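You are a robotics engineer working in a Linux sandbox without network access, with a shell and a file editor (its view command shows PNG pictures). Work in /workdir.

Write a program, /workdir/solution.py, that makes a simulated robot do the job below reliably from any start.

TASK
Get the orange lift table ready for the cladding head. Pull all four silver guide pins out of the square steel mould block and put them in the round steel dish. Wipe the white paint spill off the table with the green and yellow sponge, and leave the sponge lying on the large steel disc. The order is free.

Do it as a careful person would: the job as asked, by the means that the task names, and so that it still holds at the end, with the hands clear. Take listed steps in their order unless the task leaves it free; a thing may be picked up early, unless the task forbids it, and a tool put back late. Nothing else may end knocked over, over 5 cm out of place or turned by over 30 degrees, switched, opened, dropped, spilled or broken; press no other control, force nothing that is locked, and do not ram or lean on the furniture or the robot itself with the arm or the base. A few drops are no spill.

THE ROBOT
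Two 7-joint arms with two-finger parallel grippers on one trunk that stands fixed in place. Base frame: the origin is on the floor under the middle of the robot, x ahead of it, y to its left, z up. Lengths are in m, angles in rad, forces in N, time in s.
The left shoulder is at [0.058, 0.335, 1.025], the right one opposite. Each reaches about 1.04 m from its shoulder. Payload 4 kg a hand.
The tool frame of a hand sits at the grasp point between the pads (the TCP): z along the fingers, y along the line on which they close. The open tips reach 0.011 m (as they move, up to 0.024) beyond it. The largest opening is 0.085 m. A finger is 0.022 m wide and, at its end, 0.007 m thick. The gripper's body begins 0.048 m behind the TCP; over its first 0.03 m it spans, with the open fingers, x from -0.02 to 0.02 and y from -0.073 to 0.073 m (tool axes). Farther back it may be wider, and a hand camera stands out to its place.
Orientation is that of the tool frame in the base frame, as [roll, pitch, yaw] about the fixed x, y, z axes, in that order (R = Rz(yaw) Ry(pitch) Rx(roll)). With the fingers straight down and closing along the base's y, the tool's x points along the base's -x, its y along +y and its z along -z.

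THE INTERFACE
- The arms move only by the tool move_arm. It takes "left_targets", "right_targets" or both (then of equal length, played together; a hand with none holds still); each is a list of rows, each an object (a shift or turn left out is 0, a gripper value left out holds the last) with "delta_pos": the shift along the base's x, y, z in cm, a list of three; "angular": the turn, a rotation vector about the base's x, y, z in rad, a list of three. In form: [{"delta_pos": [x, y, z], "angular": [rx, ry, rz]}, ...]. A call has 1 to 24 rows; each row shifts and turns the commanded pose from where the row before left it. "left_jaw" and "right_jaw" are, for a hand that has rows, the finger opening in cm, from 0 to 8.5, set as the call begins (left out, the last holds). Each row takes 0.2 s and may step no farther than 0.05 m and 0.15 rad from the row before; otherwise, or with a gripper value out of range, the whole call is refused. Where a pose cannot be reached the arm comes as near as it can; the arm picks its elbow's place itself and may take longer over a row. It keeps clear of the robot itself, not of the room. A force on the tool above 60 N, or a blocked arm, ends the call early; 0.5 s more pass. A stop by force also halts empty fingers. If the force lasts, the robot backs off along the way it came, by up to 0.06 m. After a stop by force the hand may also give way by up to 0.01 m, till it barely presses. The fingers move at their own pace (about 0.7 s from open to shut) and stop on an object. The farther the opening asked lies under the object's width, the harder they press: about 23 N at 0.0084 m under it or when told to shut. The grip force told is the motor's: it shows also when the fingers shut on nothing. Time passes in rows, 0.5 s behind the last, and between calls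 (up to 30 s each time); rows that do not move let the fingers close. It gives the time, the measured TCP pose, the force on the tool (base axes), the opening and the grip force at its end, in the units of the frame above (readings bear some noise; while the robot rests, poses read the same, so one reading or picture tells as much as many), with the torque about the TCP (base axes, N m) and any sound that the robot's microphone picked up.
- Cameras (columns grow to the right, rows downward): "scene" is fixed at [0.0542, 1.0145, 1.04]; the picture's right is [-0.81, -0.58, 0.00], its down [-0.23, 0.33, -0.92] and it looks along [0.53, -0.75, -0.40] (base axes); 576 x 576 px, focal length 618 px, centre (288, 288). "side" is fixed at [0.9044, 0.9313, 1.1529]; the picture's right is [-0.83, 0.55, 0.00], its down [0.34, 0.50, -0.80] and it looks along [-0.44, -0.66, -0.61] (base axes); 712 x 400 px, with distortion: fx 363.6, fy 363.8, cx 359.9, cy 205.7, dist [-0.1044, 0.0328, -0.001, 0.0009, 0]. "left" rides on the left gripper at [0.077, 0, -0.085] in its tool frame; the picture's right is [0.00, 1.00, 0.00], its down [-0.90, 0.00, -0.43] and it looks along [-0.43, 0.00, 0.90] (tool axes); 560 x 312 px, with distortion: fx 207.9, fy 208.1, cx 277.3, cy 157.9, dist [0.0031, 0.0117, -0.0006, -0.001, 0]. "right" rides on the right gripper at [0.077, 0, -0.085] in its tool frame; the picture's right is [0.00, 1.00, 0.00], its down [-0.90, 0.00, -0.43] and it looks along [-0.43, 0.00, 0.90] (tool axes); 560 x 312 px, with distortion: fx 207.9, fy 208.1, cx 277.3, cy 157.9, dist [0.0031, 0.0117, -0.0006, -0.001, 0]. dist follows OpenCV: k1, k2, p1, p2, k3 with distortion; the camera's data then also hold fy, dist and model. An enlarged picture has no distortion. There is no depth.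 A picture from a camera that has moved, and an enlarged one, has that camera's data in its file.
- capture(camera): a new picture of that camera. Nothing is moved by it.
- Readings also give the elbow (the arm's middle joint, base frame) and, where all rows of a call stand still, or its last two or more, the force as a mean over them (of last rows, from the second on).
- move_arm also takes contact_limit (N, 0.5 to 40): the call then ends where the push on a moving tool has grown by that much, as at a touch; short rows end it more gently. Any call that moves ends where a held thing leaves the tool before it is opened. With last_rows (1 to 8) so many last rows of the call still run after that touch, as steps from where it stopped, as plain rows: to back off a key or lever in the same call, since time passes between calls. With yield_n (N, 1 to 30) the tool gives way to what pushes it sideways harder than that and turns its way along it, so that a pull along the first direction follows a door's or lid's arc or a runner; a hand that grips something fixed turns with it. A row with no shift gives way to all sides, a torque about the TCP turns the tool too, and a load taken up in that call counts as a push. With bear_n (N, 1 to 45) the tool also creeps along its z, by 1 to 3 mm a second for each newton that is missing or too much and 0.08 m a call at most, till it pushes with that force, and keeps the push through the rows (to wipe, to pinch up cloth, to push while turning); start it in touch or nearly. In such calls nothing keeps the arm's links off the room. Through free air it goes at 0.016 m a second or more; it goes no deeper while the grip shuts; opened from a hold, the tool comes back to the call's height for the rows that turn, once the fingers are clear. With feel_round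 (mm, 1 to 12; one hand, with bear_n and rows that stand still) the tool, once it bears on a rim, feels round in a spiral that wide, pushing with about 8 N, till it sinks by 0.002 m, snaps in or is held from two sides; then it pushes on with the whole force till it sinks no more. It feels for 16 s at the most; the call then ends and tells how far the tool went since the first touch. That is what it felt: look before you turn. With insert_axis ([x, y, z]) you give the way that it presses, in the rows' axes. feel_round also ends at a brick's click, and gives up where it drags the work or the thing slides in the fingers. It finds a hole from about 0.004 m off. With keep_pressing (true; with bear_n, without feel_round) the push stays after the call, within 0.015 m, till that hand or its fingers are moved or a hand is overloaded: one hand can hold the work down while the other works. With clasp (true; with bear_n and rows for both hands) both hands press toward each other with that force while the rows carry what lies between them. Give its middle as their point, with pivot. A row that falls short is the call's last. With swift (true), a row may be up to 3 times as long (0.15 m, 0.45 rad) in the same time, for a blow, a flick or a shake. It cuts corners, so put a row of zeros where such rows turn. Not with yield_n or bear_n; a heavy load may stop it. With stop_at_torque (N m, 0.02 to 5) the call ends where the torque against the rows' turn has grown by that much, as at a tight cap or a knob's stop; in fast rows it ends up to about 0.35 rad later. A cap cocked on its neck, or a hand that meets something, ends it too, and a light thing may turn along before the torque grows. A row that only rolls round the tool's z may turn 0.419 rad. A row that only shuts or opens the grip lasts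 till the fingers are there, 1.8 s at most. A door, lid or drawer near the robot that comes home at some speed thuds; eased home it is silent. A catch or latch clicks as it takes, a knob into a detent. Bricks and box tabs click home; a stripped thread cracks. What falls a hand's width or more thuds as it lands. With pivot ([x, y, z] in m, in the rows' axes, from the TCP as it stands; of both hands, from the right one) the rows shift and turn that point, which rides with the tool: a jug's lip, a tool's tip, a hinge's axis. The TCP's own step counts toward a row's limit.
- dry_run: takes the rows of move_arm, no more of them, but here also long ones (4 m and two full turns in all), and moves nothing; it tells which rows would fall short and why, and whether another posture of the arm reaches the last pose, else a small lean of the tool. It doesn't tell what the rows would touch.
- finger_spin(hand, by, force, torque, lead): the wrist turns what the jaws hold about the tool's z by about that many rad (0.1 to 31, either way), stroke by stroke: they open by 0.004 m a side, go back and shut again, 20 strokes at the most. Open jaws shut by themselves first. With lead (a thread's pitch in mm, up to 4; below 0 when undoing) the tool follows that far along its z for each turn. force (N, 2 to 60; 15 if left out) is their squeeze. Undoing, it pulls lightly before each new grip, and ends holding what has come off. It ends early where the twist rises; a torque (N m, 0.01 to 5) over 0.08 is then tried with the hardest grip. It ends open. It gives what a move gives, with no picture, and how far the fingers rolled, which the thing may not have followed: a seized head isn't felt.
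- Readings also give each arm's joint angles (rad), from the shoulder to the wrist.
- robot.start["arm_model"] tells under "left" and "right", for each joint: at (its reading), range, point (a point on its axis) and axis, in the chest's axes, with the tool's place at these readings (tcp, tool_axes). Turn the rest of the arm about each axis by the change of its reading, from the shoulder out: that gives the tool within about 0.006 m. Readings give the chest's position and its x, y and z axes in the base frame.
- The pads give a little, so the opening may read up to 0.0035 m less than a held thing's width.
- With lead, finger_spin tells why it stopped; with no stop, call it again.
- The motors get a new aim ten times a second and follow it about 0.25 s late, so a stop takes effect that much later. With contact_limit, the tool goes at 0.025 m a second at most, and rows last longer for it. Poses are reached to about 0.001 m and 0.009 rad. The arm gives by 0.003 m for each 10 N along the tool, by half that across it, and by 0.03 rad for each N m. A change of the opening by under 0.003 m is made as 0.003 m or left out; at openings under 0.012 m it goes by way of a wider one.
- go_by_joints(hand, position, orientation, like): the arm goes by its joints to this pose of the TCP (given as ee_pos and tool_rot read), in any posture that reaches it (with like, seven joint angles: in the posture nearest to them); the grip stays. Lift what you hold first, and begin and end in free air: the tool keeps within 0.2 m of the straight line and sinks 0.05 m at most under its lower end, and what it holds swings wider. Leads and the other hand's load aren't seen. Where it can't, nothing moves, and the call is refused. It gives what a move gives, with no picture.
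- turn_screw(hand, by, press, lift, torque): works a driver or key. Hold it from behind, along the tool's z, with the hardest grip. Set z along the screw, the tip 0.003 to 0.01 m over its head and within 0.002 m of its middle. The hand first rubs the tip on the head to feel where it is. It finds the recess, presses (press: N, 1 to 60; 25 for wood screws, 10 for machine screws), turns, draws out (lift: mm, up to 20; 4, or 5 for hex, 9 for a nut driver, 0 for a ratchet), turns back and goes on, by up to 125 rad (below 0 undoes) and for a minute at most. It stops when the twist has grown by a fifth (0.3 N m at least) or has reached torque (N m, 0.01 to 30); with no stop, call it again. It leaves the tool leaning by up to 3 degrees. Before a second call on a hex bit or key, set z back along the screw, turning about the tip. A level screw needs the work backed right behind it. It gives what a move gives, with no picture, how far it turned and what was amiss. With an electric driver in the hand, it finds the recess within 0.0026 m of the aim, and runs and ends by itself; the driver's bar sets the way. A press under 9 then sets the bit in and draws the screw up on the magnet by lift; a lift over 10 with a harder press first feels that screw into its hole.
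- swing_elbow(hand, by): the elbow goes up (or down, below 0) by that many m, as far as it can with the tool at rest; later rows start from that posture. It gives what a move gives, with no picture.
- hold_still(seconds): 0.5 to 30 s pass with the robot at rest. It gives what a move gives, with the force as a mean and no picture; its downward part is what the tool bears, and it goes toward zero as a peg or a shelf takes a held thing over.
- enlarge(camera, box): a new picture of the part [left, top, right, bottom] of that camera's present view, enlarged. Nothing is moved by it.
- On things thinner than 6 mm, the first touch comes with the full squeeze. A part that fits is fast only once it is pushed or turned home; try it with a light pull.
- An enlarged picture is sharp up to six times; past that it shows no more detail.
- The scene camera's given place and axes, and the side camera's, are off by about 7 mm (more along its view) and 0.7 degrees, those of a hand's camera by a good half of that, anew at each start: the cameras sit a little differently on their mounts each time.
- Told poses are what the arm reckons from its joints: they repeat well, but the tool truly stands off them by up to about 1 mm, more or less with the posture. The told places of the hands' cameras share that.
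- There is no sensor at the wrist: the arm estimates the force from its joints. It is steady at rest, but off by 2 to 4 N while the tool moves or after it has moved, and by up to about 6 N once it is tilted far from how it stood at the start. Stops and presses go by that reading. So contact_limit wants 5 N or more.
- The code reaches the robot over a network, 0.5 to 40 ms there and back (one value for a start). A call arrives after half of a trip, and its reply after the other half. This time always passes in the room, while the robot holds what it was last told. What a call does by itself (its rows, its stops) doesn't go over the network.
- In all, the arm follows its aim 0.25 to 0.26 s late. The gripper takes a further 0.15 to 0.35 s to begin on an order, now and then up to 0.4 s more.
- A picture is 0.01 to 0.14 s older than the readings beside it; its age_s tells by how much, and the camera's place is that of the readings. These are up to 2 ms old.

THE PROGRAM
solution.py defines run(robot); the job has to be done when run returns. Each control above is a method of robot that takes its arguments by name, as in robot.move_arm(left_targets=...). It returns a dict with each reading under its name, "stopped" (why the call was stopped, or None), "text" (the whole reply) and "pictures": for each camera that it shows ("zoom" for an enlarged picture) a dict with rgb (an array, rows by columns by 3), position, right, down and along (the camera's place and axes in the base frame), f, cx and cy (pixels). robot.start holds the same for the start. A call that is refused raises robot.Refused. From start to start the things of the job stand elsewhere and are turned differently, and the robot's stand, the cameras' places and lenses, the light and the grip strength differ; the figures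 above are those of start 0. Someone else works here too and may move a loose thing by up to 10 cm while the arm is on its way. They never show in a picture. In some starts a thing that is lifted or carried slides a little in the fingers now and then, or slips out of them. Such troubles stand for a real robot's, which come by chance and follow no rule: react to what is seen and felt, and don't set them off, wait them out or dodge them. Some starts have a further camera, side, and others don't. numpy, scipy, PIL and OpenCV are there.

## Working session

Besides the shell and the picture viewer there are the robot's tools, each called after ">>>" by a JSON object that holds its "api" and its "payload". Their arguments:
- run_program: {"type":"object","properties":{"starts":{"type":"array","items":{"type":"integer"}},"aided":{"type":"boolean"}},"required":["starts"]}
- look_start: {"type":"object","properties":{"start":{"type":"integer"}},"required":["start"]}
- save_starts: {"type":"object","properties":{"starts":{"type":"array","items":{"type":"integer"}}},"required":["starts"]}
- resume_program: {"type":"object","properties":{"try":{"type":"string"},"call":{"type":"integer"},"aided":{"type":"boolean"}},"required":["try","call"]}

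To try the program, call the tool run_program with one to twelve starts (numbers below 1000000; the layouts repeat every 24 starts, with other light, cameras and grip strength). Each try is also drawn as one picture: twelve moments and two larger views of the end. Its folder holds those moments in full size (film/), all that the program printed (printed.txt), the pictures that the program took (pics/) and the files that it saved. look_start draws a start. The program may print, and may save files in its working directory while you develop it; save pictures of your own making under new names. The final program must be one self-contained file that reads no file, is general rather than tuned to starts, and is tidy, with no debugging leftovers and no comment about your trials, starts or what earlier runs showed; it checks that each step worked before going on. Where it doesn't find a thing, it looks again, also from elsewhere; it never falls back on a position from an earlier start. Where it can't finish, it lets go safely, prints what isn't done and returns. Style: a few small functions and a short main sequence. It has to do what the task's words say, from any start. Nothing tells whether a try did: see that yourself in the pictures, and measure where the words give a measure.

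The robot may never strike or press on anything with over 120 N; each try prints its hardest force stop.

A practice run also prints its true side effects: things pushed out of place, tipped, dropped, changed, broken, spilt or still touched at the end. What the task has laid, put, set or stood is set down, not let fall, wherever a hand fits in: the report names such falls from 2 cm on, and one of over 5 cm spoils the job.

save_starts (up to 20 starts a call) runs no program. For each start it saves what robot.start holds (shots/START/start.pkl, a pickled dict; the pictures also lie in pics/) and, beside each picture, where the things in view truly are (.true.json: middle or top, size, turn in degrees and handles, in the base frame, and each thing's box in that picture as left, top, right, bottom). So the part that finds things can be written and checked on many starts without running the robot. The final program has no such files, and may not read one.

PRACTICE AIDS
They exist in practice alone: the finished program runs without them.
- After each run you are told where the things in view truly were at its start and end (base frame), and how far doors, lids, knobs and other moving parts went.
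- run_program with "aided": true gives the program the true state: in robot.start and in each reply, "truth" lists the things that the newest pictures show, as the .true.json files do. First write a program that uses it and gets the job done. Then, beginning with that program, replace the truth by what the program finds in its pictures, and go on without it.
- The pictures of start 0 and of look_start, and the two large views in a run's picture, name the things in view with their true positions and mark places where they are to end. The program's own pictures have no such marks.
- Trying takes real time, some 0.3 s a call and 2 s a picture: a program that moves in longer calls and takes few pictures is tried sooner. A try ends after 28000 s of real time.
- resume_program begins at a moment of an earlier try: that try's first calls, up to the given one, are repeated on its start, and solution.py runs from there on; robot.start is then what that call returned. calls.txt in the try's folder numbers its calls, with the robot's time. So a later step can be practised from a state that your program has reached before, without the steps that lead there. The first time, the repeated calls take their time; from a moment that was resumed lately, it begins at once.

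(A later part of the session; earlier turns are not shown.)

```bash
cd /workdir && sed -n 260,520p dev/main.py
```

```text
        rows = [dict(delta_pos=s.tolist(), angular=t.tolist()) for s, t in zip(shifts, turns)]
        for first in range(0, len(rows), 24):
            self.reading = self.robot.move_arm(left_targets=rows[first:first + 24], **options)
            if self.reading["stopped"]:
                break
        return self.reading["stopped"]

    def go(self, pos, att=None, pace=0.035, **options):
        """A straight move. Returns why it was stopped, or None."""
        turn = 0 if att is None else np.abs(att - self.att).sum()
        rows = int(max(np.linalg.norm(pos - self.pos) / pace, turn / 0.13)) + 1
        return self.follow(np.linspace(self.pos, pos, rows + 1)[1:], att, **options)

    def reach(self, pos, att=None, **options):
        """A straight move that has to arrive."""
        stopped = self.go(pos, att, **options)
        if stopped or np.linalg.norm(self.pos - pos) > 0.01:
            raise Trouble(stopped or "the hand did not arrive")

    def jaw(self, opening):
        self.reading = self.robot.move_arm(left_targets=[{}, {}], left_jaw=opening * 100)

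    def picture(self, sight, spread):
        """An enlarged picture round the line `sight` rad above the camera's axis."""
        rows, columns = self.lens["rgb"].shape[:2]
        f, cx, cy = self.lens["f"], self.lens["cx"], self.lens["cy"]
        wide = f * np.tan(spread) / np.cos(sight)
        box = [cx - wide, cy - f * np.tan(sight + spread), cx + wide, cy - f * np.tan(sight - spread)]
        box = np.clip(box, 0, [columns, rows, columns, rows]).astype(int).tolist()
        picture = dict(self.robot.enlarge(camera="left", box=box)["pictures"]["zoom"])
        picture["position"] = picture["position"] + rotation(self.att).apply(self.mount_error)
        return picture


# ---------------------------------------------------------------- the work place

@dataclass
class Load:
    """How the hand has to stand to set down what it holds."""
    tilt: float
    offset: np.ndarray    # of the TCP from the middle of the load's foot, at yaw 0
    opening: float        # that frees it


class Cell:
    """The table and what stands on it, as last seen, and the hand's ways about it."""

    def __init__(self, robot):
        self.hand = Hand(robot)
        self.table = self.load = self.spill = self.dish_view = None
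        self.seen = {}       # the things, by name
        self.pins = []       # as they stand in the block

    @property
    def level(self):
        return self.table.pos[2]

    def things(self, but=None):
        return [thing for thing in self.seen.values() if thing.name != but]

    def clearance(self, pos, att, points, but=None):
        """How far these points of the tool frame would be from the nearest thing."""
        points = np.asarray(pos)[..., None, :] + rotation(att).apply(points)
        return np.min([thing.gap(points).min(-1) for thing in self.things(but)], axis=0)

    def choose(self, grips, but=None):
        """The first (place, attitude, opening) that is in reach and leaves the hand room, else the roomiest."""
        grips = [grip for grip in grips if in_reach(*grip[:2])]
        room = [min(self.clearance(pos, att, hand_points(opening), but), 0.0035) for pos, att, opening in grips]
        if not grips or max(room) < -0.002:
            raise Trouble("there is no way to get the hand there")
        return grips[int(np.argmax(room))]

    def rise(self):
        if self.table and self.hand.pos[2] < self.level + TRAVEL_HEIGHT - 0.01:
            self.hand.reach(at_height(self.hand.pos[:2], self.level + TRAVEL_HEIGHT), pace=0.02)

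    def travel(self, pos, att):
        """Goes to the pose, or to travel height over it, passing above all things."""
        self.rise()
        safe = self.level + TRAVEL_HEIGHT if self.table else self.hand.pos[2]
        self.hand.reach(at_height(pos[:2], max(pos[2], safe)), np.asarray(att, float))

    def look(self, target, radius, distance=0.33, sight=0.23, turn=0.0, slant=0.0):
        """A picture of a place, from as nearly above it (or that slant) as the arm reaches."""
        lean = CAMERA_PITCH - sight
        line = CAMERA_PLACE + distance * np.array([-np.sin(lean), 0, np.cos(lean)])
        for more in sorted(np.arange(-0.7, 0.71, 0.05), key=abs):
            att = np.array([heading(target - SHOULDER) + turn, lean + slant + more, 0])
            pos = target - rotation(att).apply(line)
            if in_reach(pos, att):
                self.travel(pos, att)
                return self.hand.picture(sight, np.arctan(radius / distance))
        raise Trouble("the camera cannot be brought there")

    def overviews(self):
        """Pictures of the whole table, from one side after another."""
        across = (self.table.yaw - heading(self.table.pos - SHOULDER)) % np.pi - np.pi / 2
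        along = turned([self.table.half[0] / 2, 0], self.table.yaw)
        for shift, turn in (0, across), (1, across), (-1, across), (0, 0.0):
            yield self.look(self.table.pos + [*(shift * along), 0], 0.45, 0.65, turn=turn)

    def spot_sponge(self, picture, centre, radius):
        """The sponge may lie on another thing, and with either side up."""
        for colour in green, yellow:
            rough = match(picture, replace(SPONGE, colour=colour), centre, radius,
                          self.level + SPONGE.height + np.array([0, 0.02, 0.045]))
            if rough:
                under = [thing.pos[2] for thing in self.things() if thing.distance(rough.pos[:2]) < 0]
                return match(picture, rough, rough.pos, 0.03, [max([self.level, *under]) + SPONGE.height]) or rough
        return None

    def spot(self, thing, picture, centre, radius):
        """Seeks a loose thing in a picture and notes where it is."""
        self.seen.pop(thing.name, None)
        if thing is SPONGE:
            found = self.spot_sponge(masked(picture, self.table), centre, radius)
        else:
            found = match(masked(picture, self.table, self.things()), thing, centre, radius, [self.level + thing.height])
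        if found:
            self.seen[thing.name] = found
        return found

    def survey(self, *wanted):
        for picture in self.overviews():
            wanted = [thing for thing in wanted if not self.spot(thing, picture, self.table.pos, 0.42)]
            if not wanted:
                break

    def find(self, thing, **view):
        """Looks closely at a loose thing, and follows it up if it has been moved."""
        for _ in range(4):
            if thing.name not in self.seen:
                self.survey(thing)
            known = self.seen.get(thing.name)
            if not known:
                break
            found = self.spot(thing, self.look(known.pos, 0.15, **view), known.pos, 0.13)
            if found and np.linalg.norm(found.pos - known.pos) < 0.03:
                return found
            if not found:
                self.spot(thing, self.look(known.pos, 0.22, 0.45, 0.38), known.pos, 0.2)
        raise Trouble(f"the {thing.name} was not found")

    def come_round(self, pos, att, opening):
        """Comes down gently, so that the open fingers stand on either side of a thing."""
        self.hand.jaw(opening)
        self.travel(pos, att)
        self.hand.reach(pos, att, pace=0.005, contact_limit=12)

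    def take(self, thing, load, squeeze=0.0):
        """Shuts the fingers on the thing and lifts it a little."""
        self.load = load
        self.hand.jaw(squeeze)
        if not self.hand.holding or self.hand.go(self.hand.pos + 0.04 * UP, pace=0.005, contact_limit=30) or not self.hand.holding:
            self.hand.jaw(load.opening)
            raise Trouble(f"the {thing.name} did not come along")
        self.seen.pop(thing.name, None)

    def lower(self, pos, att):
        """Brings the load down to where it should touch, or to a touch that a second try confirms."""
        self.travel(pos, att)
        self.hand.reach(pos + 0.03 * UP, att, pace=0.005, contact_limit=12)
        for _ in range(4):
            before = self.hand.pos[2]
            stopped = self.hand.go(pos - 0.005 * UP, att, pace=0.004, contact_limit=6)
            if not stopped or before - self.hand.pos[2] < 0.002 or self.hand.pos[2] < pos[2] + 0.003:
                break
        if not self.hand.holding:
            raise Trouble("the thing slipped out of the fingers")
        if self.hand.pos[2] > pos[2] + 0.022:
            raise Trouble("something is in the way")

    def set_down(self, place, lane=0.0, into=None):
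        """Sets the load down with its foot on that place, or by `lane` to the side of it."""
        load = self.load
        yaws = heading(place - SHOULDER) + np.array(sorted(np.arange(-1.5, 1.51, 0.3), key=abs))
        grips = [(place + at_height(turned(load.offset[:2] + [0, lane], yaw), load.offset[2]),
                  np.array([yaw, load.tilt + more, 0]), load.opening) for more in (0, 0.1, 0.2, 0.3) for yaw in yaws]
        self.lower(*self.choose(grips, but=into)[:2])
        self.hand.jaw(load.opening)
        self.rise()

    def free_hand(self):
        """Sets what the hand holds down on a roomy part of the table near the robot."""
        if self.hand.holding:
            xy = self.table.pos[:2] + grid(0.4, 0.02).reshape(-1, 2)
            room = [-self.table.distance(xy)] + [thing.distance(xy) for thing in self.things()]
            if self.spill is not None:
                room.append(np.linalg.norm(xy - self.spill[:2], axis=1) - 0.05)
            best = np.argmax(np.minimum(np.min(room, axis=0), 0.08) - 0.05 * np.linalg.norm(xy - SHOULDER[:2], axis=1))
            self.set_down(at_height(xy[best], self.level))
        self.rise()


# ---------------------------------------------------------------- getting the bearings

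def park_right_hand(hand):
    shift = (RIGHT_HAND_REST - hand.reading["right_ee_pos"]) * 100
    hand.reading = hand.robot.move_arm(right_targets=[dict(delta_pos=(shift / 16).tolist())] * 16)


def find_table(cell):
    """Looks down in front of the shoulder, and from there to either side. Returns the block."""
    for side in 0.0, -0.25, 0.25:
        place = SHOULDER + [0.5, side, -0.5]
        picture = cell.look(place, 0.6, 0.6)
        table = match(picture, TABLE, place, 0.35, place[2] + np.arange(-0.2, 0.21, 0.025))
        block = table and match(masked(picture, table), BLOCK, table.pos, 0.35,
                                table.pos[2] + BLOCK.height + np.arange(-0.04, 0.041, 0.02))
        if block:
            cell.table = table
            return block
    raise Trouble("the table with the mould block was not found")


def calibrate(cell, block):
    """Views of the block from several sides give its true place, the table's height and the camera's offset."""
    terms, places = [], []
    for turn, slant in (0, 0), (1.5, -0.35), (0, 0.4), (-1.5, -0.35), (0, -0.35):
        picture = cell.look(block.pos, 0.16, turn=turn, slant=slant)
        seen = match(picture, BLOCK, block.pos, 0.05, block.pos[2] + np.arange(-0.02, 0.021, 0.01))
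        if seen:
            block = seen
            terms.append(np.hstack([np.eye(3), -rotation(cell.hand.att).as_matrix()]))
            places.append(seen.pos)
    if len(places) < 4:
        raise Trouble("the mould block could not be measured")
    solution = np.linalg.lstsq(np.vstack(terms), np.hstack(places), rcond=None)[0]
    TRACE('calib', solution, np.vstack(terms) @ solution - np.hstack(places))
    cell.hand.mount_error += solution[3:]
    cell.seen[BLOCK.name] = replace(block, pos=solution[:3])
    cell.table.pos[2] = solution[2] - BLOCK.height
    cell.table = match(next(cell.overviews()), TABLE, cell.table.pos, 0.04, [cell.level]) or cell.table


def note_pins(cell):
    """The pins stand in the block's corners. The one nearest to the dish comes first."""
    block = cell.seen[BLOCK.name]
    corners = block.pos[:2] + turned(np.subtract(BLOCK.half, PIN_INSET) * list(product((1, -1), repeat=2)), block.yaw)
    corners = sorted(corners, key=lambda xy: np.linalg.norm(xy - cell.seen.get(DISH.name, block).pos[:2]))
    cell.pins = [replace(PIN_HEAD, name=f"pin {k + 1}", pos=at_height(xy, cell.level + PIN_HEAD.height))
                 for k, xy in enumerate(corners)]
    cell.seen.update({pin.name: pin for pin in cell.pins})


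def get_bearings(cell):
    park_right_hand(cell.hand)
    calibrate(cell, find_table(cell))
    cell.survey(DISH, DISC, SPONGE)
    note_pins(cell)


# ---------------------------------------------------------------- the pins

def see_head(cell, pin):
    """The head of the pin if it stands in its hole. An empty hole is much darker than the block."""
    for turn in 0.0, 0.8:
        picture = cell.look(pin.pos, 0.04, turn=turn)
        head = match(picture, pin, pin.pos, 0.012, [pin.pos[2]])
        if head:
```

```bash
cd /workdir && sed -n 520,800p dev/main.py
```

```text
        if head:
            places = at_height(head.pos[:2] + grid(0.014, 0.001), head.pos[2])
            light = sample(picture, brightness(picture["rgb"].astype("f4")), places)
            TRACE('pin light', np.median(light[10:19, 10:19]) - np.median(light))
            return head if np.median(light[10:19, 10:19]) - np.median(light) > -0.15 else None
    return None


def pull_pin(cell, head):
    """Takes an upright pin with the hand tilted, so that it can be laid down by tilting back."""
    yaws = heading(head.pos - SHOULDER) + np.array([0, 0.4, -0.4, 0.8, -0.8, 1.2, -1.2])
    atts = [np.array([yaw, PIN_TILT, 0]) for yaw in yaws]
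    grips = [(head.pos - 0.005 * UP - rotation(att).apply(HEAD_IN_HAND), att, opening)
             for opening in (0.05, 0.034) for att in atts]
    cell.come_round(*cell.choose(grips, but=head.name))
    cell.take(head, Load(-PIN_TILT, HEAD_WHEN_LAID - rotation([0, -PIN_TILT, 0]).apply(HEAD_IN_HAND), 0.03))


def pick_up_pin(cell, pin):
    """Takes a lying pin across its shaft. Where there is no room for that, it is moved into the open by its ends."""
    grips = []
    for opening, turn, play in (0.045, 0, 0.012), (0.03, 0, 0.012), (0.072, np.pi / 2, 0.007):
        for tilt, shift, half in product((0, 0.3, -0.3, 0.6, -0.6), (0, play, -play), range(-2, 2)):
            att = np.array([pin.yaw + turn + half * np.pi, tilt, 0])
            tips = pin.pos + at_height(turned([shift, 0], att[0]), 0.011 * abs(np.sin(tilt)) - 0.005)
            grips.append((tips - rotation(att).apply(0.023 * UP), att, opening))
    pos, att, opening = cell.choose(grips, but=pin.name)
    cell.come_round(pos, att, opening)
    by_ends = opening > 2 * pin.half[0]
    offset = at_height(turned((pos - pin.pos)[:2], -att[0]), pos[2] - pin.pos[2] + pin.height)
    cell.take(pin, Load(att[1], offset, opening if by_ends else 0.03))
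    if by_ends:
        cell.free_hand()
        raise Trouble("the pin had to be moved into the open first")


def look_over_block(cell):
    """A pin that lies on the block, or None. Notes the new places if the block has been moved."""
    block = cell.seen[BLOCK.name]
    picture = cell.look(block.pos, 0.2, 0.4, 0.3)
    now = match(picture, BLOCK, block.pos, 0.13, [block.pos[2]])
    if now and np.linalg.norm(now.pos - block.pos) > 0.008:
        turn = (now.yaw - block.yaw + np.pi / 4) % (np.pi / 2) - np.pi / 4
        for pin in cell.pins:
            pin.pos[:2] = now.pos[:2] + turned((pin.pos - block.pos)[:2], turn)
        cell.seen[BLOCK.name] = now
        raise Trouble("the mould block has been moved")
    return match(masked(picture, block, cell.pins, 0.002), PIN_ON_BLOCK, block.pos, 0.14, [block.pos[2] + PIN_ON_BLOCK.height])


def look_over_table(cell):
    """A pin that lies or stands on the table, or None."""
    cell.survey(DISH, DISC, SPONGE)
    for picture in cell.overviews():
        rough = match(masked(picture, cell.table, cell.things()), LYING_PIN, cell.table.pos, 0.4, [cell.level + LYING_PIN.height])
        if rough:
            picture = masked(cell.look(rough.pos, 0.08), cell.table, cell.things())
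            found = [match(picture, kind, rough.pos, 0.05, [cell.level + kind.height]) for kind in (LYING_PIN, STANDING_PIN)]
            if any(found):
                return max(filter(None, found), key=lambda pin: pin.contrast)
    return None


def fetch_pin(cell, pin):
    """Takes the pin from its hole, or from where it has fallen outside the dish. Tells whether it was there."""
    cell.seen.pop(LYING_PIN.name, None)
    found = see_head(cell, pin)
    if not found:
        cell.seen.pop(pin.name, None)
        found = look_over_block(cell) or look_over_table(cell)
    if found:
        cell.seen.setdefault(found.name, found)
        (pull_pin if found.is_round else pick_up_pin)(cell, found)
    return bool(found)


def see_into_dish(cell):
    """The brightness all over the floor of the dish."""
    dish = cell.find(DISH)
    picture = cell.look(dish.pos, 0.08)
    xy = grid(0.06, 0.002).reshape(-1, 2)
    places = at_height(dish.pos[:2] + xy[np.linalg.norm(xy, axis=1) < 0.058], cell.level + DISH_FLOOR + LYING_PIN.height)
    return sample(picture, cv2.GaussianBlur(brightness(picture["rgb"].astype("f4")), (0, 0), 2), places)


def move_pin(cell, pin, lane):
    """Lays one pin in the dish and sees that it is there."""
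    if cell.dish_view is None:
        cell.dish_view = see_into_dish(cell)
    if cell.hand.holding or fetch_pin(cell, pin):
        dish = cell.find(DISH, distance=0.2, slant=-0.73)
        cell.set_down(at_height(dish.pos[:2], cell.level + DISH_FLOOR), lane, into=DISH.name)
    view = see_into_dish(cell)
    change = view - cell.dish_view
    TRACE('dish change', np.mean(np.abs(change - np.nanmedian(change)) > 0.3))
    if np.mean(np.abs(change - np.nanmedian(change)) > 0.3) < 0.038:
        raise Trouble("the pin is not to be seen in the dish")
    cell.dish_view = view


# ---------------------------------------------------------------- the spill and the sponge

def see_paint(cell, picture, centre, radius):
    """The places on the bare table that are whiter than the table, patch by patch."""
    picture = masked(picture, cell.table, cell.things(), 0.012)
    xy = centre[:2] + grid(radius, PAINT_GRAIN)
    r, g, b = [sample(picture, picture["rgb"][..., k].astype("f4"), at_height(xy, cell.level)) for k in range(3)]
    paint = r > 0.7 * np.nanmedian(r)
    for blue, least in (b / (r + 5), 0.15), (b / (g + 5), 0.08):
        paint &= blue > np.nanpercentile(blue, 30) + least
    count, labels = cv2.connectedComponents(cv2.morphologyEx(paint.astype("u1"), cv2.MORPH_OPEN, np.ones((2, 2))))
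    TRACE('paint', sorted([int((labels == k).sum() * 2.25) for k in range(1, count)])[::-1][:8])
    return [xy[labels == k] for k in range(1, count) if np.sum(labels == k) * PAINT_GRAIN ** 2 > SPECK]


def find_spill(cell):
    """The middle of the largest patch of paint on the table."""
    for picture in cell.overviews():
        patches = see_paint(cell, picture, cell.table.pos, 0.42)
        if patches and max(map(len, patches)) * PAINT_GRAIN ** 2 > 10 * SPECK:
            return at_height(max(patches, key=len).mean(0), cell.level)
    raise Trouble("no spill was found")


def paint_left(cell):
    """All the paint round the spill's place, seen over the front of what the hand may hold."""
    patches = see_paint(cell, cell.look(cell.spill, 0.12, 0.42, 0.38), cell.spill, 0.12)
    return np.vstack([np.empty((0, 2)), *patches])


def tilt_to_reach(place):
    for tilt in np.arange(0, 0.81, 0.1):
        if in_reach(place, [heading(place - SHOULDER), tilt, 0]):
            break
    return tilt


def take_sponge(cell):
    """Takes the sponge across its width, with the hand tilted as far as it needs to reach the disc."""
    tilt = tilt_to_reach(cell.find(DISC).pos + 0.03 * UP)
    sponge = cell.find(SPONGE)
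    atts = product(sponge.yaw + np.pi * np.arange(-2, 2), np.arange(-0.3, 0.81, 0.1), (0, 0.12, -0.12, 0.24, -0.24))
    atts = sorted(map(np.array, atts), key=lambda a: abs(a[1] - tilt) + 3 * (a[1] < tilt - 0.05) + 20 * abs(a[2]) + 0.01 * abs(a[0]))
    pos, att, opening = cell.choose([(sponge.pos + 0.003 * UP, att, SPONGE_OPENING) for att in atts], but=SPONGE.name)
    cell.come_round(pos, att, opening)
    between = match(cell.hand.picture(0.0, 0.8), sponge, sponge.pos, 0.03, [sponge.pos[2]])
    if not between or np.linalg.norm(between.pos - sponge.pos) > 0.01:
        raise Trouble("the sponge is not between the fingers")
    cell.take(sponge, Load(att[1], (SPONGE.height + 0.005) * UP, opening), SPONGE_JAW)


def plan_wipe(cell, paint):
    """An inward spiral over the paint that keeps the sponge and the hand off all things."""
    centre = (paint.min(0) + paint.max(0)) / 2
    angles = np.arange(0, 2 * np.pi, 0.2)
    ways = np.stack([np.cos(angles), np.sin(angles)], -1)
    rim = ways * np.maximum(((paint - centre) @ ways.T).max(0) - 0.008, 0.02)[:, None]
    turns = int(np.linalg.norm(rim, axis=1).max() / 0.032) + 1
    shrink = np.clip(np.linspace(1 + 1 / turns, 0.2, (turns + 1) * len(rim)), 0, 1)
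    spiral = centre + np.tile(rim, (turns + 1, 1)) * shrink[:, None]
    places = at_height(centre + grid(np.abs(rim).max() + 0.05, 0.005).reshape(-1, 2), cell.level + 0.028)
    sole = at_height(grid(0.045, 0.015)[1:-1].reshape(-1, 2), -0.025)
    sole = rotation([0, cell.load.tilt, 0]).inv().apply(sole)
    plans = []
    for yaw in heading(places[0] - SHOULDER) + np.arange(-1.5, 1.51, 0.25):
        att = np.array([yaw, cell.load.tilt, 0])
        free = places[(cell.clearance(places, att, hand_points(SPONGE_JAW)) > 0.006) & (cell.clearance(places, att, sole) > 0.001)
                      & (cell.table.distance(places[:, :2]) < -0.015) & in_reach(places, att)]
        if len(free):
            detour, nearest = cKDTree(free[:, :2]).query(spiral)
            plans.append((np.mean(detour ** 2), np.where(detour[:, None] < 0.004, spiral, free[nearest, :2]), att))
    if not plans:
        raise Trouble("there is no room to wipe")
    TRACE('wipe plan', [round(float(p[0]) ** 0.5, 4) for p in plans])
    return min(plans, key=lambda plan: plan[0])[1:]


def spaced(path, step):
    run = np.concatenate([[0], np.cumsum(np.linalg.norm(np.diff(path, axis=0), axis=1))])
    return np.stack([np.interp(np.arange(0, run[-1], step), run, path[:, k]) for k in (0, 1)], -1)


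def wipe(cell, paint):
    """Goes over the paint slowly, so that it soaks in and is not pushed about, then twice more for the film."""
    spiral, att = plan_wipe(cell, paint)
    path = np.vstack([spaced(spiral, 0.004), spaced(spiral[::-1], 0.01), spaced(spiral, 0.01)])
    cell.lower(at_height(path[0], cell.level + cell.load.offset[2]), att)
    for first in range(0, len(path), 24):
        stopped = cell.hand.follow(at_height(path[first:first + 24], cell.hand.pos[2]), att,
                                   bear_n=WIPE_FORCE, insert_axis=[0, 0, -1])
        if stopped or not cell.hand.holding:
            raise Trouble(stopped or "the sponge slipped out of the fingers")


def clear_spill(cell):
    if cell.spill is None:
        cell.spill = find_spill(cell)
    paint = paint_left(cell)
    if len(paint):
        if not cell.hand.holding:
            take_sponge(cell)
        wipe(cell, paint)
        if len(paint_left(cell)):
            raise Trouble("some paint is left")


def sponge_on_disc(cell):
    sponge, disc = cell.find(SPONGE), cell.find(DISC)
    return np.linalg.norm(sponge.pos[:2] - disc.pos[:2]) < 0.02


def leave_sponge(cell):
    if not cell.hand.holding:
        if sponge_on_disc(cell):
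            return
        take_sponge(cell)
    disc = cell.find(DISC, distance=0.31, sight=0.39)
    cell.set_down(disc.pos)
    cell.seen[SPONGE.name] = replace(SPONGE, pos=disc.pos + SPONGE.height * UP)
    if not sponge_on_disc(cell):
        raise Trouble("the sponge does not lie in the middle of the disc")


# ---------------------------------------------------------------- the job

def attempt(cell, step, *details):
    """Tries a step until it works, each time from what is seen anew. Tells whether it did."""
    for tried in range(TRIES):
        try:
            if tried == 2:      # a fresh grip may help
                cell.free_hand()
            step(cell, *details)
            return True
        except (Trouble, cell.hand.robot.Refused) as trouble:
            print(f"{step.__name__}: {trouble}")
            TRACE('TROUBLE', step.__name__, trouble)
    return False


def run(robot):
    cell = Cell(robot)
    if not attempt(cell, get_bearings):
        print("Not done: all of the job, as the table could not be made out.")
        return
    undone = {f"{pin.name} into the dish": (move_pin, pin, lane) for pin, lane in zip(cell.pins, LANES)}
    wiping = {"wiping up the spill": (clear_spill,), "leaving the sponge on the disc": (leave_sponge,)}
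    for _ in range(2):      # the second round makes up for what failed and looks the table over
        steps, undone = {**undone, **wiping}, {}
        for name, step in steps.items():
            if not attempt(cell, *step):
                undone[name] = step
                attempt(cell, Cell.free_hand)
    print("Not done: " + ", ".join(undone) if undone else "Done.")
```

>>> {"api": "run_program", "payload": {"starts": [132,133,134,135,136,137,138,139,140,141,142,143]}}

```text
start 132: the program ran to its end; ended at 307 s after 152 calls; force stops 0; side effects: none; picture: runs/014_start132/film.png
truly, at the start (base frame, m): guide pin middle [0.571, 0.312, 0.564], turned -135.0 degrees; steel parts dish middle [0.305, 0.156, 0.536], turned -22.0 degrees; guide pin middle [0.466, 0.196, 0.564], turned -135.0 degrees; guide pin middle [0.672, 0.221, 0.564], turned -135.0 degrees; guide pin middle [0.568, 0.105, 0.564], turned -135.0 degrees; sponge middle [0.74, 0.537, 0.531]; large steel disc middle [0.761, 0.337, 0.526], turned -71.0 degrees; mould block middle [0.569, 0.209, 0.54], turned -132.0 degrees; lift table top middle [0.599, 0.256, 0.507], slid to -0.0 (shut -0.16, open 0.16)
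truly, at the end (base frame, m): guide pin middle [0.315, 0.174, 0.539], turned 66.0 degrees; steel parts dish middle [0.305, 0.156, 0.536], turned -22.0 degrees; guide pin middle [0.328, 0.197, 0.538], turned 64.0 degrees; guide pin middle [0.3, 0.155, 0.539], turned 139.0 degrees; guide pin middle [0.281, 0.132, 0.538], turned -130.0 degrees; sponge middle [0.761, 0.336, 0.553]; large steel disc middle [0.761, 0.337, 0.526], turned -71.0 degrees; lift table top middle [0.599, 0.256, 0.507], slid to -0.0 (shut -0.16, open 0.16); mould block middle [0.569, 0.209, 0.54], turned -132.0 degrees
truly, parts that move: lift table top slides from -160 (shut) to 160 (open) mm: -0 at the start, -0 to -0 on the way, -0 at the end; inner lift cross arm turns from -22 (shut) to 26 (open) degrees: -0 at the start, -0 to -0 on the way, -0 at the end; outer lift cross arm turns from -22 (shut) to 26 (open) degrees: -0 at the start, -0 to -0 on the way, -0 at the end; right screen wing turns from 0 (shut) to 47 (open) degrees: -0 at the start, -0 to -0 on the way, -0 at the end; lowering valve knob turns from 0 (shut) to 90 (open) degrees: 0 at the start, 0 to 0 on the way, 0 at the end; lift pump plunger slides from 0 (shut) to 40 (open) mm: -0 at the start, -0 to -0 on the way, -0 at the end; left screen wing turns from 0 (shut) to 25 (open) degrees: 0 at the start, 0 to 0 on the way, 0 at the end; lift ram rod slides from -80 (shut) to 160 (open) mm: -0 at the start, -0 to -0 on the way, -0 at the end
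Done.

start 133: the program ran to its end; ended at 313 s after 151 calls; force stops 0; side effects: none; picture: runs/014_start133/film.png
truly, at the start (base frame, m): guide pin middle [0.606, 0.277, 0.564], turned -135.0 degrees; steel parts dish middle [0.349, 0.197, 0.536], turned 135.0 degrees; guide pin middle [0.502, 0.161, 0.564], turned -135.0 degrees; guide pin middle [0.707, 0.186, 0.564], turned -135.0 degrees; guide pin middle [0.603, 0.07, 0.564], turned -135.0 degrees; sponge middle [0.657, 0.468, 0.531]; large steel disc middle [0.906, 0.281, 0.526], turned 24.0 degrees; mould block middle [0.605, 0.173, 0.54], turned -132.0 degrees; lift table top middle [0.635, 0.221, 0.507], slid to -0.0 (shut -0.16, open 0.16)
truly, at the end (base frame, m): guide pin middle [0.322, 0.159, 0.539], turned -128.0 degrees; steel parts dish middle [0.349, 0.197, 0.536], turned 135.0 degrees; guide pin middle [0.358, 0.234, 0.539], turned -126.0 degrees; guide pin middle [0.339, 0.189, 0.539], turned -119.0 degrees; guide pin middle [0.348, 0.209, 0.538], turned -116.0 degrees; sponge middle [0.907, 0.28, 0.553]; large steel disc middle [0.906, 0.281, 0.526], turned 24.0 degrees; lift table top middle [0.635, 0.221, 0.507], slid to -0.0 (shut -0.16, open 0.16); mould block middle [0.605, 0.173, 0.54], turned -132.0 degrees
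truly, parts that move: lift table top slides from -160 (shut) to 160 (open) mm: -0 at the start, -0 to -0 on the way, -0 at the end; inner lift cross arm turns from -22 (shut) to 26 (open) degrees: -0 at the start, -0 to -0 on the way, -0 at the end; outer lift cross arm turns from -22 (shut) to 26 (open) degrees: -0 at the start, -0 to -0 on the way, -0 at the end; right screen wing turns from 0 (shut) to 47 (open) degrees: -0 at the start, -0 to -0 on the way, -0 at the end; lowering valve knob turns from 0 (shut) to 90 (open) degrees: 0 at the start, 0 to 0 on the way, 0 at the end; lift pump plunger slides from 0 (shut) to 40 (open) mm: -0 at the start, -0 to -0 on the way, -0 at the end; left screen wing turns from 0 (shut) to 25 (open) degrees: 0 at the start, 0 to 0 on the way, 0 at the end
Done.

start 134: the program ran to its end; ended at 309 s after 151 calls; force stops 0; side effects: none; picture: runs/014_start134/film.png
truly, at the start (base frame, m): guide pin middle [0.606, 0.277, 0.564], turned -135.0 degrees; steel parts dish middle [0.376, 0.095, 0.536], turned 30.0 degrees; guide pin middle [0.502, 0.161, 0.564], turned -135.0 degrees; guide pin middle [0.707, 0.186, 0.564], turned -135.0 degrees; guide pin middle [0.603, 0.07, 0.564], turned -135.0 degrees; sponge middle [0.646, 0.516, 0.531]; large steel disc middle [0.839, 0.366, 0.526], turned -88.0 degrees; mould block middle [0.605, 0.173, 0.54], turned -132.0 degrees; lift table top middle [0.635, 0.221, 0.507], slid to -0.0 (shut -0.16, open 0.16)
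truly, at the end (base frame, m): guide pin middle [0.38, 0.107, 0.538], turned -129.0 degrees; steel parts dish middle [0.376, 0.095, 0.536], turned 30.0 degrees; guide pin middle [0.392, 0.125, 0.539], turned -130.0 degrees; guide pin middle [0.368, 0.088, 0.538], turned -128.0 degrees; guide pin middle [0.352, 0.075, 0.538], turned -130.0 degrees; sponge middle [0.839, 0.366, 0.553]; large steel disc middle [0.839, 0.366, 0.526], turned -88.0 degrees; lift table top middle [0.635, 0.221, 0.507], slid to -0.0 (shut -0.16, open 0.16); mould block middle [0.605, 0.173, 0.54], turned -132.0 degrees
truly, parts that move: lift table top slides from -160 (shut) to 160 (open) mm: -0 at the start, -0 to -0 on the way, -0 at the end; inner lift cross arm turns from -22 (shut) to 26 (open) degrees: -0 at the start, -0 to -0 on the way, -0 at the end; outer lift cross arm turns from -22 (shut) to 26 (open) degrees: -0 at the start, -0 to -0 on the way, -0 at the end; right screen wing turns from 0 (shut) to 47 (open) degrees: -0 at the start, -0 to -0 on the way, -0 at the end; far inner jack crank turns from 0 (shut) to 1080 (open) degrees: -0 at the start, -0 to -0 on the way, -0 at the end; lift pump plunger slides from 0 (shut) to 40 (open) mm: -0 at the start, -0 to -0 on the way, -0 at the end; far outer jack crank turns from 0 (shut) to 1080 (open) degrees: -0 at the start, -0 to -0 on the way, -0 at the end; left screen wing turns from 0 (shut) to 25 (open) degrees: 0 at the start, 0 to 0 on the way, 0 at the end
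Done.

start 135: the program ran to its end; ended at 314 s after 151 calls; force stops 0; side effects: none; picture: runs/014_start135/film.png
truly, at the start (base frame, m): guide pin middle [0.606, 0.348, 0.564], turned -135.0 degrees; steel parts dish middle [0.448, 0.108, 0.536], turned -48.0 degrees; guide pin middle [0.502, 0.232, 0.564], turned -135.0 degrees; guide pin middle [0.707, 0.257, 0.564], turned -135.0 degrees; guide pin middle [0.603, 0.141, 0.564], turned -135.0 degrees; sponge middle [0.629, 0.567, 0.531]; large steel disc middle [0.787, 0.432, 0.526], turned -13.0 degrees; mould block middle [0.605, 0.244, 0.54], turned -132.0 degrees; lift table top middle [0.635, 0.292, 0.507], slid to -0.0 (shut -0.16, open 0.16)
truly, at the end (base frame, m): guide pin middle [0.454, 0.122, 0.538], turned -126.0 degrees; steel parts dish middle [0.448, 0.108, 0.536], turned -48.0 degrees; guide pin middle [0.462, 0.14, 0.538], turned -116.0 degrees; guide pin middle [0.442, 0.1, 0.539], turned -123.0 degrees; guide pin middle [0.419, 0.07, 0.538], turned -113.0 degrees; sponge middle [0.79, 0.431, 0.553]; large steel disc middle [0.787, 0.432, 0.526], turned -13.0 degrees; lift table top middle [0.635, 0.292, 0.507], slid to -0.0 (shut -0.16, open 0.16); mould block middle [0.605, 0.244, 0.54], turned -132.0 degrees
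truly, parts that move: lift table top slides from -160 (shut) to 160 (open) mm: -0 at the start, -0 to -0 on the way, -0 at the end; inner lift cross arm turns from -22 (shut) to 26 (open) degrees: -0 at the start, -0 to -0 on the way, -0 at the end; outer lift cross arm turns from -22 (shut) to 26 (open) degrees: -0 at the start, -0 to -0 on the way, -0 at the end; right screen wing turns from 0 (shut) to 47 (open) degrees: -0 at the start, -0 to -0 on the way, -0 at the end; lowering valve knob turns from 0 (shut) to 90 (open) degrees: 0 at the start, 0 to 0 on the way, 0 at the end; far inner jack crank turns from 0 (shut) to 1080 (open) degrees: -0 at the start, -0 to -0 on the way, -0 at the end; left screen wing turns from 0 (shut) to 25 (open) degrees: 0 at the start, 0 to 0 on the way, 0 at the end; lift pump plunger slides from 0 (shut) to 40 (open) mm: -0 at the start, -0 to -0 on the way, -0 at the end
Done.

start 136: the program ran to its end; ended at 389 s after 198 calls; force stops 0; side effects: pin was dropped, not set down; guide pin was let fall 6 cm into its place; picture: runs/014_start136/film.png
truly, at the start (base frame, m): guide pin middle [0.642, 0.312, 0.564], turned -135.0 degrees; steel parts dish middle [0.457, 0.072, 0.536], turned 121.0 degrees; guide pin middle [0.537, 0.196, 0.564], turned -135.0 degrees; guide pin middle [0.743, 0.221, 0.564], turned -135.0 degrees; guide pin middle [0.638, 0.105, 0.564], turned -135.0 degrees; sponge middle [0.74, 0.588, 0.531]; large steel disc middle [0.835, 0.442, 0.526], turned 44.0 degrees; mould block middle [0.64, 0.209, 0.54], turned -132.0 degrees; lift table top middle [0.67, 0.256, 0.507], slid to -0.0 (shut -0.16, open 0.16)
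truly, at the end (base frame, m): guide pin middle [0.46, 0.085, 0.538], turned -125.0 degrees; steel parts dish middle [0.458, 0.071, 0.536], turned 121.0 degrees; guide pin middle [0.397, 0.274, 0.525], turned 138.0 degrees; guide pin middle [0.449, 0.066, 0.539], turned -123.0 degrees; guide pin middle [0.43, 0.042, 0.539], turned -123.0 degrees; sponge middle [0.836, 0.443, 0.553]; large steel disc middle [0.835, 0.442, 0.526], turned 44.0 degrees; lift table top middle [0.67, 0.256, 0.507], slid to -0.0 (shut -0.16, open 0.16); mould block middle [0.64, 0.209, 0.54], turned -132.0 degrees
truly, parts that move: lift table top slides from -160 (shut) to 160 (open) mm: -0 at the start, -0 to -0 on the way, -0 at the end; inner lift cross arm turns from -22 (shut) to 26 (open) degrees: -0 at the start, -0 to -0 on the way, -0 at the end; outer lift cross arm turns from -22 (shut) to 26 (open) degrees: -0 at the start, -0 to -0 on the way, -0 at the end; right screen wing turns from 0 (shut) to 47 (open) degrees: -0 at the start, -0 to -0 on the way, -0 at the end; lowering valve knob turns from 0 (shut) to 90 (open) degrees: 0 at the start, 0 to 0 on the way, 0 at the end; far outer jack crank turns from 0 (shut) to 1080 (open) degrees: -0 at the start, -0 to -0 on the way, -0 at the end; lift pump plunger slides from 0 (shut) to 40 (open) mm: -0 at the start, -0 to -0 on the way, -0 at the end; far inner jack crank turns from 0 (shut) to 1080 (open) degrees: -0 at the start, -0 to -0 on the way, -0 at the end
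move_pin: stopped in row 2 (left hand): the held thing left the tool; the commanded pose is now the measured one
move_pin: the pin 1 did not come along
move_pin: something is in the way
move_pin: something is in the way
move_pin: something is in the way
free_hand: stopped in row 9 (left hand): the held thing left the tool; the commanded pose is now the measured one
Done.

start 137: the program ran to its end; ended at 313 s after 151 calls; force stops 0; side effects: none; picture: runs/014_start137/film.png
truly, at the start (base frame, m): guide pin middle [0.571, 0.312, 0.564], turned -135.0 degrees; steel parts dish middle [0.274, 0.17, 0.536], turned 135.0 degrees; guide pin middle [0.466, 0.196, 0.564], turned -135.0 degrees; guide pin middle [0.672, 0.221, 0.564], turned -135.0 degrees; guide pin middle [0.568, 0.105, 0.564], turned -135.0 degrees; sponge middle [0.689, 0.567, 0.531]; large steel disc middle [0.82, 0.395, 0.526], turned 159.0 degrees; mould block middle [0.569, 0.209, 0.54], turned -132.0 degrees
truly, at the end (base frame, m): guide pin middle [0.278, 0.184, 0.538], turned -132.0 degrees; steel parts dish middle [0.274, 0.17, 0.536], turned 135.0 degrees; guide pin middle [0.293, 0.204, 0.538], turned -143.0 degrees; guide pin middle [0.262, 0.163, 0.539], turned -128.0 degrees; guide pin middle [0.247, 0.144, 0.538], turned -130.0 degrees; sponge middle [0.824, 0.396, 0.553]; large steel disc middle [0.82, 0.395, 0.526], turned 159.0 degrees; lift table top middle [0.599, 0.256, 0.507], slid to -0.0 (shut -0.16, open 0.16); mould block middle [0.569, 0.209, 0.54], turned -132.0 degrees
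truly, parts that move: lift table top slides from -160 (shut) to 160 (open) mm: -0 at the start, -0 to -0 on the way, -0 at the end; inner lift cross arm turns from -22 (shut) to 26 (open) degrees: -0 at the start, -0 to -0 on the way, -0 at the end; outer lift cross arm turns from -22 (shut) to 26 (open) degrees: -0 at the start, -0 to -0 on the way, -0 at the end; right screen wing turns from 0 (shut) to 47 (open) degrees: -0 at the start, -0 to -0 on the way, -0 at the end; lowering valve knob turns from 0 (shut) to 90 (open) degrees: 0 at the start, 0 to 0 on the way, 0 at the end; lift pump plunger slides from 0 (shut) to 40 (open) mm: -0 at the start, -0 to -0 on the way, -0 at the end; far outer jack crank turns from 0 (shut) to 1080 (open) degrees: -0 at the start, -0 to -0 on the way, -0 at the end; left screen wing turns from 0 (shut) to 25 (open) degrees: 0 at the start, 0 to 0 on the way, 0 at the end
Done.

start 138: the program ran to its end; ended at 307 s after 151 calls; force stops 0; side effects: none; picture: runs/014_start138/film.png
truly, at the start (base frame, m): guide pin middle [0.571, 0.312, 0.564], turned -135.0 degrees; steel parts dish middle [0.319, 0.132, 0.536], turned 124.0 degrees; guide pin middle [0.466, 0.196, 0.564], turned -135.0 degrees; guide pin middle [0.672, 0.221, 0.564], turned -135.0 degrees; guide pin middle [0.568, 0.105, 0.564], turned -135.0 degrees; sponge middle [0.607, 0.545, 0.531]; large steel disc middle [0.81, 0.398, 0.526], turned -128.0 degrees; mould block middle [0.569, 0.209, 0.54], turned -132.0 degrees; lift table top middle [0.599, 0.256, 0.507], slid to -0.0 (shut -0.16, open 0.16)
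truly, at the end (base frame, m): guide pin middle [0.326, 0.149, 0.538], turned 73.0 degrees; steel parts dish middle [0.319, 0.132, 0.536], turned 124.0 degrees; guide pin middle [0.338, 0.165, 0.538], turned 76.0 degrees; guide pin middle [0.301, 0.113, 0.538], turned -112.0 degrees; guide pin middle [0.284, 0.1, 0.539], turned -132.0 degrees; sponge middle [0.808, 0.398, 0.553]; large steel disc middle [0.81, 0.398, 0.526], turned -128.0 degrees; lift table top middle [0.599, 0.256, 0.507], slid to -0.0 (shut -0.16, open 0.16); mould block middle [0.569, 0.209, 0.54], turned -132.0 degrees
truly, parts that move: lift table top slides from -160 (shut) to 160 (open) mm: -0 at the start, -0 to -0 on the way, -0 at the end; inner lift cross arm turns from -22 (shut) to 26 (open) degrees: -0 at the start, -0 to -0 on the way, -0 at the end; outer lift cross arm turns from -22 (shut) to 26 (open) degrees: -0 at the start, -0 to -0 on the way, -0 at the end; right screen wing turns from 0 (shut) to 47 (open) degrees: -0 at the start, -0 to -0 on the way, -0 at the end; far inner jack crank turns from 0 (shut) to 1080 (open) degrees: -0 at the start, -0 to -0 on the way, -0 at the end; lift ram rod slides from -80 (shut) to 160 (open) mm: -0 at the start, -0 to -0 on the way, -0 at the end; lift pump plunger slides from 0 (shut) to 40 (open) mm: -0 at the start, -0 to -0 on the way, -0 at the end; far outer jack crank turns from 0 (shut) to 1080 (open) degrees: -0 at the start, -0 to -0 on the way, -0 at the end
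Done.

start 139: the program ran to its end; ended at 317 s after 151 calls; force stops 0; side effects: none; picture: runs/014_start139/film.png
truly, at the start (base frame, m): guide pin middle [0.606, 0.277, 0.564], turned -135.0 degrees; steel parts dish middle [0.371, 0.145, 0.536], turned -135.0 degrees; guide pin middle [0.502, 0.161, 0.564], turned -135.0 degrees; guide pin middle [0.707, 0.186, 0.564], turned -135.0 degrees; guide pin middle [0.603, 0.07, 0.564], turned -135.0 degrees; sponge middle [0.681, 0.53, 0.531]; large steel disc middle [0.827, 0.28, 0.526], turned -36.0 degrees; mould block middle [0.605, 0.173, 0.54], turned -132.0 degrees; lift table top middle [0.635, 0.221, 0.507], slid to -0.0 (shut -0.16, open 0.16)
truly, at the end (base frame, m): guide pin middle [0.375, 0.162, 0.539], turned -126.0 degrees; steel parts dish middle [0.371, 0.145, 0.536], turned -135.0 degrees; guide pin middle [0.382, 0.183, 0.539], turned -128.0 degrees; guide pin middle [0.364, 0.141, 0.539], turned -120.0 degrees; guide pin middle [0.348, 0.121, 0.538], turned -125.0 degrees; sponge middle [0.827, 0.279, 0.553]; large steel disc middle [0.827, 0.28, 0.526], turned -36.0 degrees; lift table top middle [0.635, 0.221, 0.507], slid to -0.0 (shut -0.16, open 0.16); mould block middle [0.605, 0.173, 0.54], turned -132.0 degrees
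truly, parts that move: lift table top slides from -160 (shut) to 160 (open) mm: -0 at the start, -0 to -0 on the way, -0 at the end; inner lift cross arm turns from -22 (shut) to 26 (open) degrees: -0 at the start, -0 to -0 on the way, -0 at the end; outer lift cross arm turns from -22 (shut) to 26 (open) degrees: -0 at the start, -0 to -0 on the way, -0 at the end; right screen wing turns from 0 (shut) to 47 (open) degrees: -0 at the start, -0 to -0 on the way, -0 at the end; lift pump plunger slides from 0 (shut) to 40 (open) mm: -0 at the start, -0 to -0 on the way, -0 at the end; far inner jack crank turns from 0 (shut) to 1080 (open) degrees: -0 at the start, -0 to -0 on the way, -0 at the end; far outer jack crank turns from 0 (shut) to 1080 (open) degrees: -0 at the start, -0 to -0 on the way, -0 at the end; left screen wing turns from 0 (shut) to 25 (open) degrees: 0 at the start, 0 to 0 on the way, 0 at the end
Done.

start 140: the program ran to its end; ended at 345 s after 170 calls; force stops 0; side effects: none; picture: runs/014_start140/film.png
truly, at the start (base frame, m): guide pin middle [0.571, 0.312, 0.564], turned -135.0 degrees; steel parts dish middle [0.334, 0.255, 0.536], turned 137.0 degrees; guide pin middle [0.466, 0.196, 0.564], turned -135.0 degrees; guide pin middle [0.672, 0.221, 0.564], turned -135.0 degrees; guide pin middle [0.568, 0.105, 0.564], turned -135.0 degrees; sponge middle [0.614, 0.547, 0.531]; large steel disc middle [0.682, 0.386, 0.526], turned -47.0 degrees; mould block middle [0.569, 0.209, 0.54], turned -132.0 degrees; lift table top middle [0.599, 0.256, 0.507], slid to -0.0 (shut -0.16, open 0.16)
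truly, at the end (base frame, m): guide pin middle [0.313, 0.212, 0.539], turned -110.0 degrees; steel parts dish middle [0.334, 0.255, 0.536], turned 137.0 degrees; guide pin middle [0.338, 0.294, 0.538], turned -121.0 degrees; guide pin middle [0.323, 0.242, 0.539], turned -111.0 degrees; guide pin middle [0.331, 0.267, 0.538], turned -109.0 degrees; sponge middle [0.683, 0.386, 0.553]; large steel disc middle [0.682, 0.386, 0.526], turned -47.0 degrees; lift table top middle [0.599, 0.256, 0.507], slid to -0.0 (shut -0.16, open 0.16); mould block middle [0.569, 0.209, 0.54], turned -132.0 degrees
truly, parts that move: lift table top slides from -160 (shut) to 160 (open) mm: -0 at the start, -0 to -0 on the way, -0 at the end; inner lift cross arm turns from -22 (shut) to 26 (open) degrees: -0 at the start, -0 to -0 on the way, -0 at the end; outer lift cross arm turns from -22 (shut) to 26 (open) degrees: -0 at the start, -0 to -0 on the way, -0 at the end; right screen wing turns from 0 (shut) to 47 (open) degrees: -0 at the start, -0 to -0 on the way, -0 at the end; far inner jack crank turns from 0 (shut) to 1080 (open) degrees: -0 at the start, -0 to -0 on the way, -0 at the end; far outer jack crank turns from 0 (shut) to 1080 (open) degrees: -0 at the start, -0 to -0 on the way, -0 at the end
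move_pin: the pin 2 did not come along
move_pin: the pin 4 did not come along
Done.

start 141: the program ran to its end; ended at 311 s after 151 calls; force stops 0; side effects: none; picture: runs/014_start141/film.png
truly, at the start (base frame, m): guide pin middle [0.571, 0.312, 0.564], turned -135.0 degrees; steel parts dish middle [0.369, 0.109, 0.536], turned -136.0 degrees; guide pin middle [0.466, 0.196, 0.564], turned -135.0 degrees; guide pin middle [0.672, 0.221, 0.564], turned -135.0 degrees; guide pin middle [0.568, 0.105, 0.564], turned -135.0 degrees; sponge middle [0.679, 0.563, 0.531]; large steel disc middle [0.76, 0.328, 0.526], turned 137.0 degrees; mould block middle [0.569, 0.209, 0.54], turned -132.0 degrees; lift table top middle [0.599, 0.256, 0.507], slid to -0.0 (shut -0.16, open 0.16)
truly, at the end (base frame, m): guide pin middle [0.374, 0.128, 0.538], turned -126.0 degrees; steel parts dish middle [0.369, 0.109, 0.536], turned -136.0 degrees; guide pin middle [0.387, 0.153, 0.539], turned 71.0 degrees; guide pin middle [0.359, 0.105, 0.538], turned -126.0 degrees; guide pin middle [0.345, 0.085, 0.538], turned -139.0 degrees; sponge middle [0.758, 0.327, 0.553]; large steel disc middle [0.76, 0.328, 0.526], turned 137.0 degrees; lift table top middle [0.599, 0.256, 0.507], slid to -0.0 (shut -0.16, open 0.16); mould block middle [0.569, 0.209, 0.54], turned -132.0 degrees
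truly, parts that move: lift table top slides from -160 (shut) to 160 (open) mm: -0 at the start, -0 to -0 on the way, -0 at the end; inner lift cross arm turns from -22 (shut) to 26 (open) degrees: -0 at the start, -0 to -0 on the way, -0 at the end; outer lift cross arm turns from -22 (shut) to 26 (open) degrees: -0 at the start, -0 to -0 on the way, -0 at the end; right screen wing turns from 0 (shut) to 47 (open) degrees: -0 at the start, -0 to -0 on the way, -0 at the end; lowering valve knob turns from 0 (shut) to 90 (open) degrees: 0 at the start, 0 to 0 on the way, 0 at the end; lift pump plunger slides from 0 (shut) to 40 (open) mm: -0 at the start, -0 to -0 on the way, -0 at the end; far outer jack crank turns from 0 (shut) to 1080 (open) degrees: -0 at the start, -0 to -0 on the way, -0 at the end; far inner jack crank turns from 0 (shut) to 1080 (open) degrees: -0 at the start, -0 to -0 on the way, -0 at the end
Done.

start 142: the program ran to its end; ended at 318 s after 151 calls; force stops 0; side effects: none; picture: runs/014_start142/film.png
truly, at the start (base frame, m): guide pin middle [0.606, 0.348, 0.564], turned -135.0 degrees; steel parts dish middle [0.396, 0.151, 0.536], turned 45.0 degrees; guide pin middle [0.502, 0.232, 0.564], turned -135.0 degrees; guide pin middle [0.707, 0.257, 0.564], turned -135.0 degrees; guide pin middle [0.603, 0.141, 0.564], turned -135.0 degrees; sponge middle [0.74, 0.576, 0.531]; large steel disc middle [0.944, 0.377, 0.526], turned -5.0 degrees; mould block middle [0.605, 0.244, 0.54], turned -132.0 degrees; lift table top middle [0.635, 0.292, 0.507], slid to -0.0 (shut -0.16, open 0.16)
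truly, at the end (base frame, m): guide pin middle [0.399, 0.174, 0.538], turned 88.0 degrees; steel parts dish middle [0.396, 0.151, 0.536], turned 45.0 degrees; guide pin middle [0.411, 0.197, 0.538], turned 76.0 degrees; guide pin middle [0.392, 0.156, 0.538], turned 70.0 degrees; guide pin middle [0.367, 0.118, 0.539], turned -125.0 degrees; sponge middle [0.947, 0.378, 0.553]; large steel disc middle [0.944, 0.377, 0.526], turned -5.0 degrees; lift table top middle [0.635, 0.292, 0.507], slid to -0.0 (shut -0.16, open 0.16); mould block middle [0.605, 0.244, 0.54], turned -132.0 degrees
truly, parts that move: lift table top slides from -160 (shut) to 160 (open) mm: -0 at the start, -0 to -0 on the way, -0 at the end; inner lift cross arm turns from -22 (shut) to 26 (open) degrees: -0 at the start, -0 to -0 on the way, -0 at the end; outer lift cross arm turns from -22 (shut) to 26 (open) degrees: -0 at the start, -0 to -0 on the way, -0 at the end; right screen wing turns from 0 (shut) to 47 (open) degrees: -0 at the start, -0 to -0 on the way, -0 at the end; lift pump plunger slides from 0 (shut) to 40 (open) mm: -0 at the start, -0 to -0 on the way, -0 at the end; left screen wing turns from 0 (shut) to 25 (open) degrees: 0 at the start, 0 to 0 on the way, 0 at the end; lift ram rod slides from -80 (shut) to 160 (open) mm: -0 at the start, -0 to -0 on the way, -0 at the end; far outer jack crank turns from 0 (shut) to 1080 (open) degrees: -0 at the start, -0 to -0 on the way, -0 at the end
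Done.

start 143: the program ran to its end; ended at 470 s after 224 calls; force stops 0; side effects: none; picture: runs/014_start143/film.png
truly, at the start (base frame, m): guide pin middle [0.571, 0.312, 0.564], turned -135.0 degrees; steel parts dish middle [0.332, 0.129, 0.536], turned -55.0 degrees; guide pin middle [0.466, 0.196, 0.564], turned -135.0 degrees; guide pin middle [0.672, 0.221, 0.564], turned -135.0 degrees; guide pin middle [0.568, 0.105, 0.564], turned -135.0 degrees; sponge middle [0.659, 0.354, 0.531]; large steel disc middle [0.844, 0.237, 0.526], turned -125.0 degrees; mould block middle [0.569, 0.209, 0.54], turned -132.0 degrees
truly, at the end (base frame, m): guide pin middle [0.335, 0.139, 0.538], turned -125.0 degrees; steel parts dish middle [0.332, 0.129, 0.536], turned -55.0 degrees; guide pin middle [0.322, 0.124, 0.538], turned -127.0 degrees; guide pin middle [0.327, 0.12, 0.558], turned -118.0 degrees; guide pin middle [0.299, 0.095, 0.538], turned -133.0 degrees; sponge middle [0.845, 0.238, 0.553]; large steel disc middle [0.844, 0.237, 0.526], turned -125.0 degrees; mould block middle [0.569, 0.209, 0.54], turned -132.0 degrees; lift table top middle [0.599, 0.256, 0.507], slid to -0.0 (shut -0.16, open 0.16)
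truly, parts that move: lift table top slides from -160 (shut) to 160 (open) mm: -0 at the start, -0 to -0 on the way, -0 at the end; inner lift cross arm turns from -22 (shut) to 26 (open) degrees: -0 at the start, -0 to -0 on the way, -0 at the end; outer lift cross arm turns from -22 (shut) to 26 (open) degrees: -0 at the start, -0 to -0 on the way, -0 at the end; right screen wing turns from 0 (shut) to 47 (open) degrees: -0 at the start, -0 to -0 on the way, -0 at the end; lowering valve knob turns from 0 (shut) to 90 (open) degrees: 0 at the start, 0 to 0 on the way, 0 at the end; left screen wing turns from 0 (shut) to 25 (open) degrees: 0 at the start, 0 to 0 on the way, 0 at the end; far inner jack crank turns from 0 (shut) to 1080 (open) degrees: -0 at the start, -0 to -0 on the way, -0 at the end
move_pin: stopped in row 11 (left hand): the held thing left the tool; the commanded pose is now the measured one
move_pin: the pin 3 did not come along
move_pin: stopped in row 7 (left hand): the held thing left the tool; the commanded pose is now the measured one
move_pin: the pin did not come along
clear_spill: some paint is left
Done.
```

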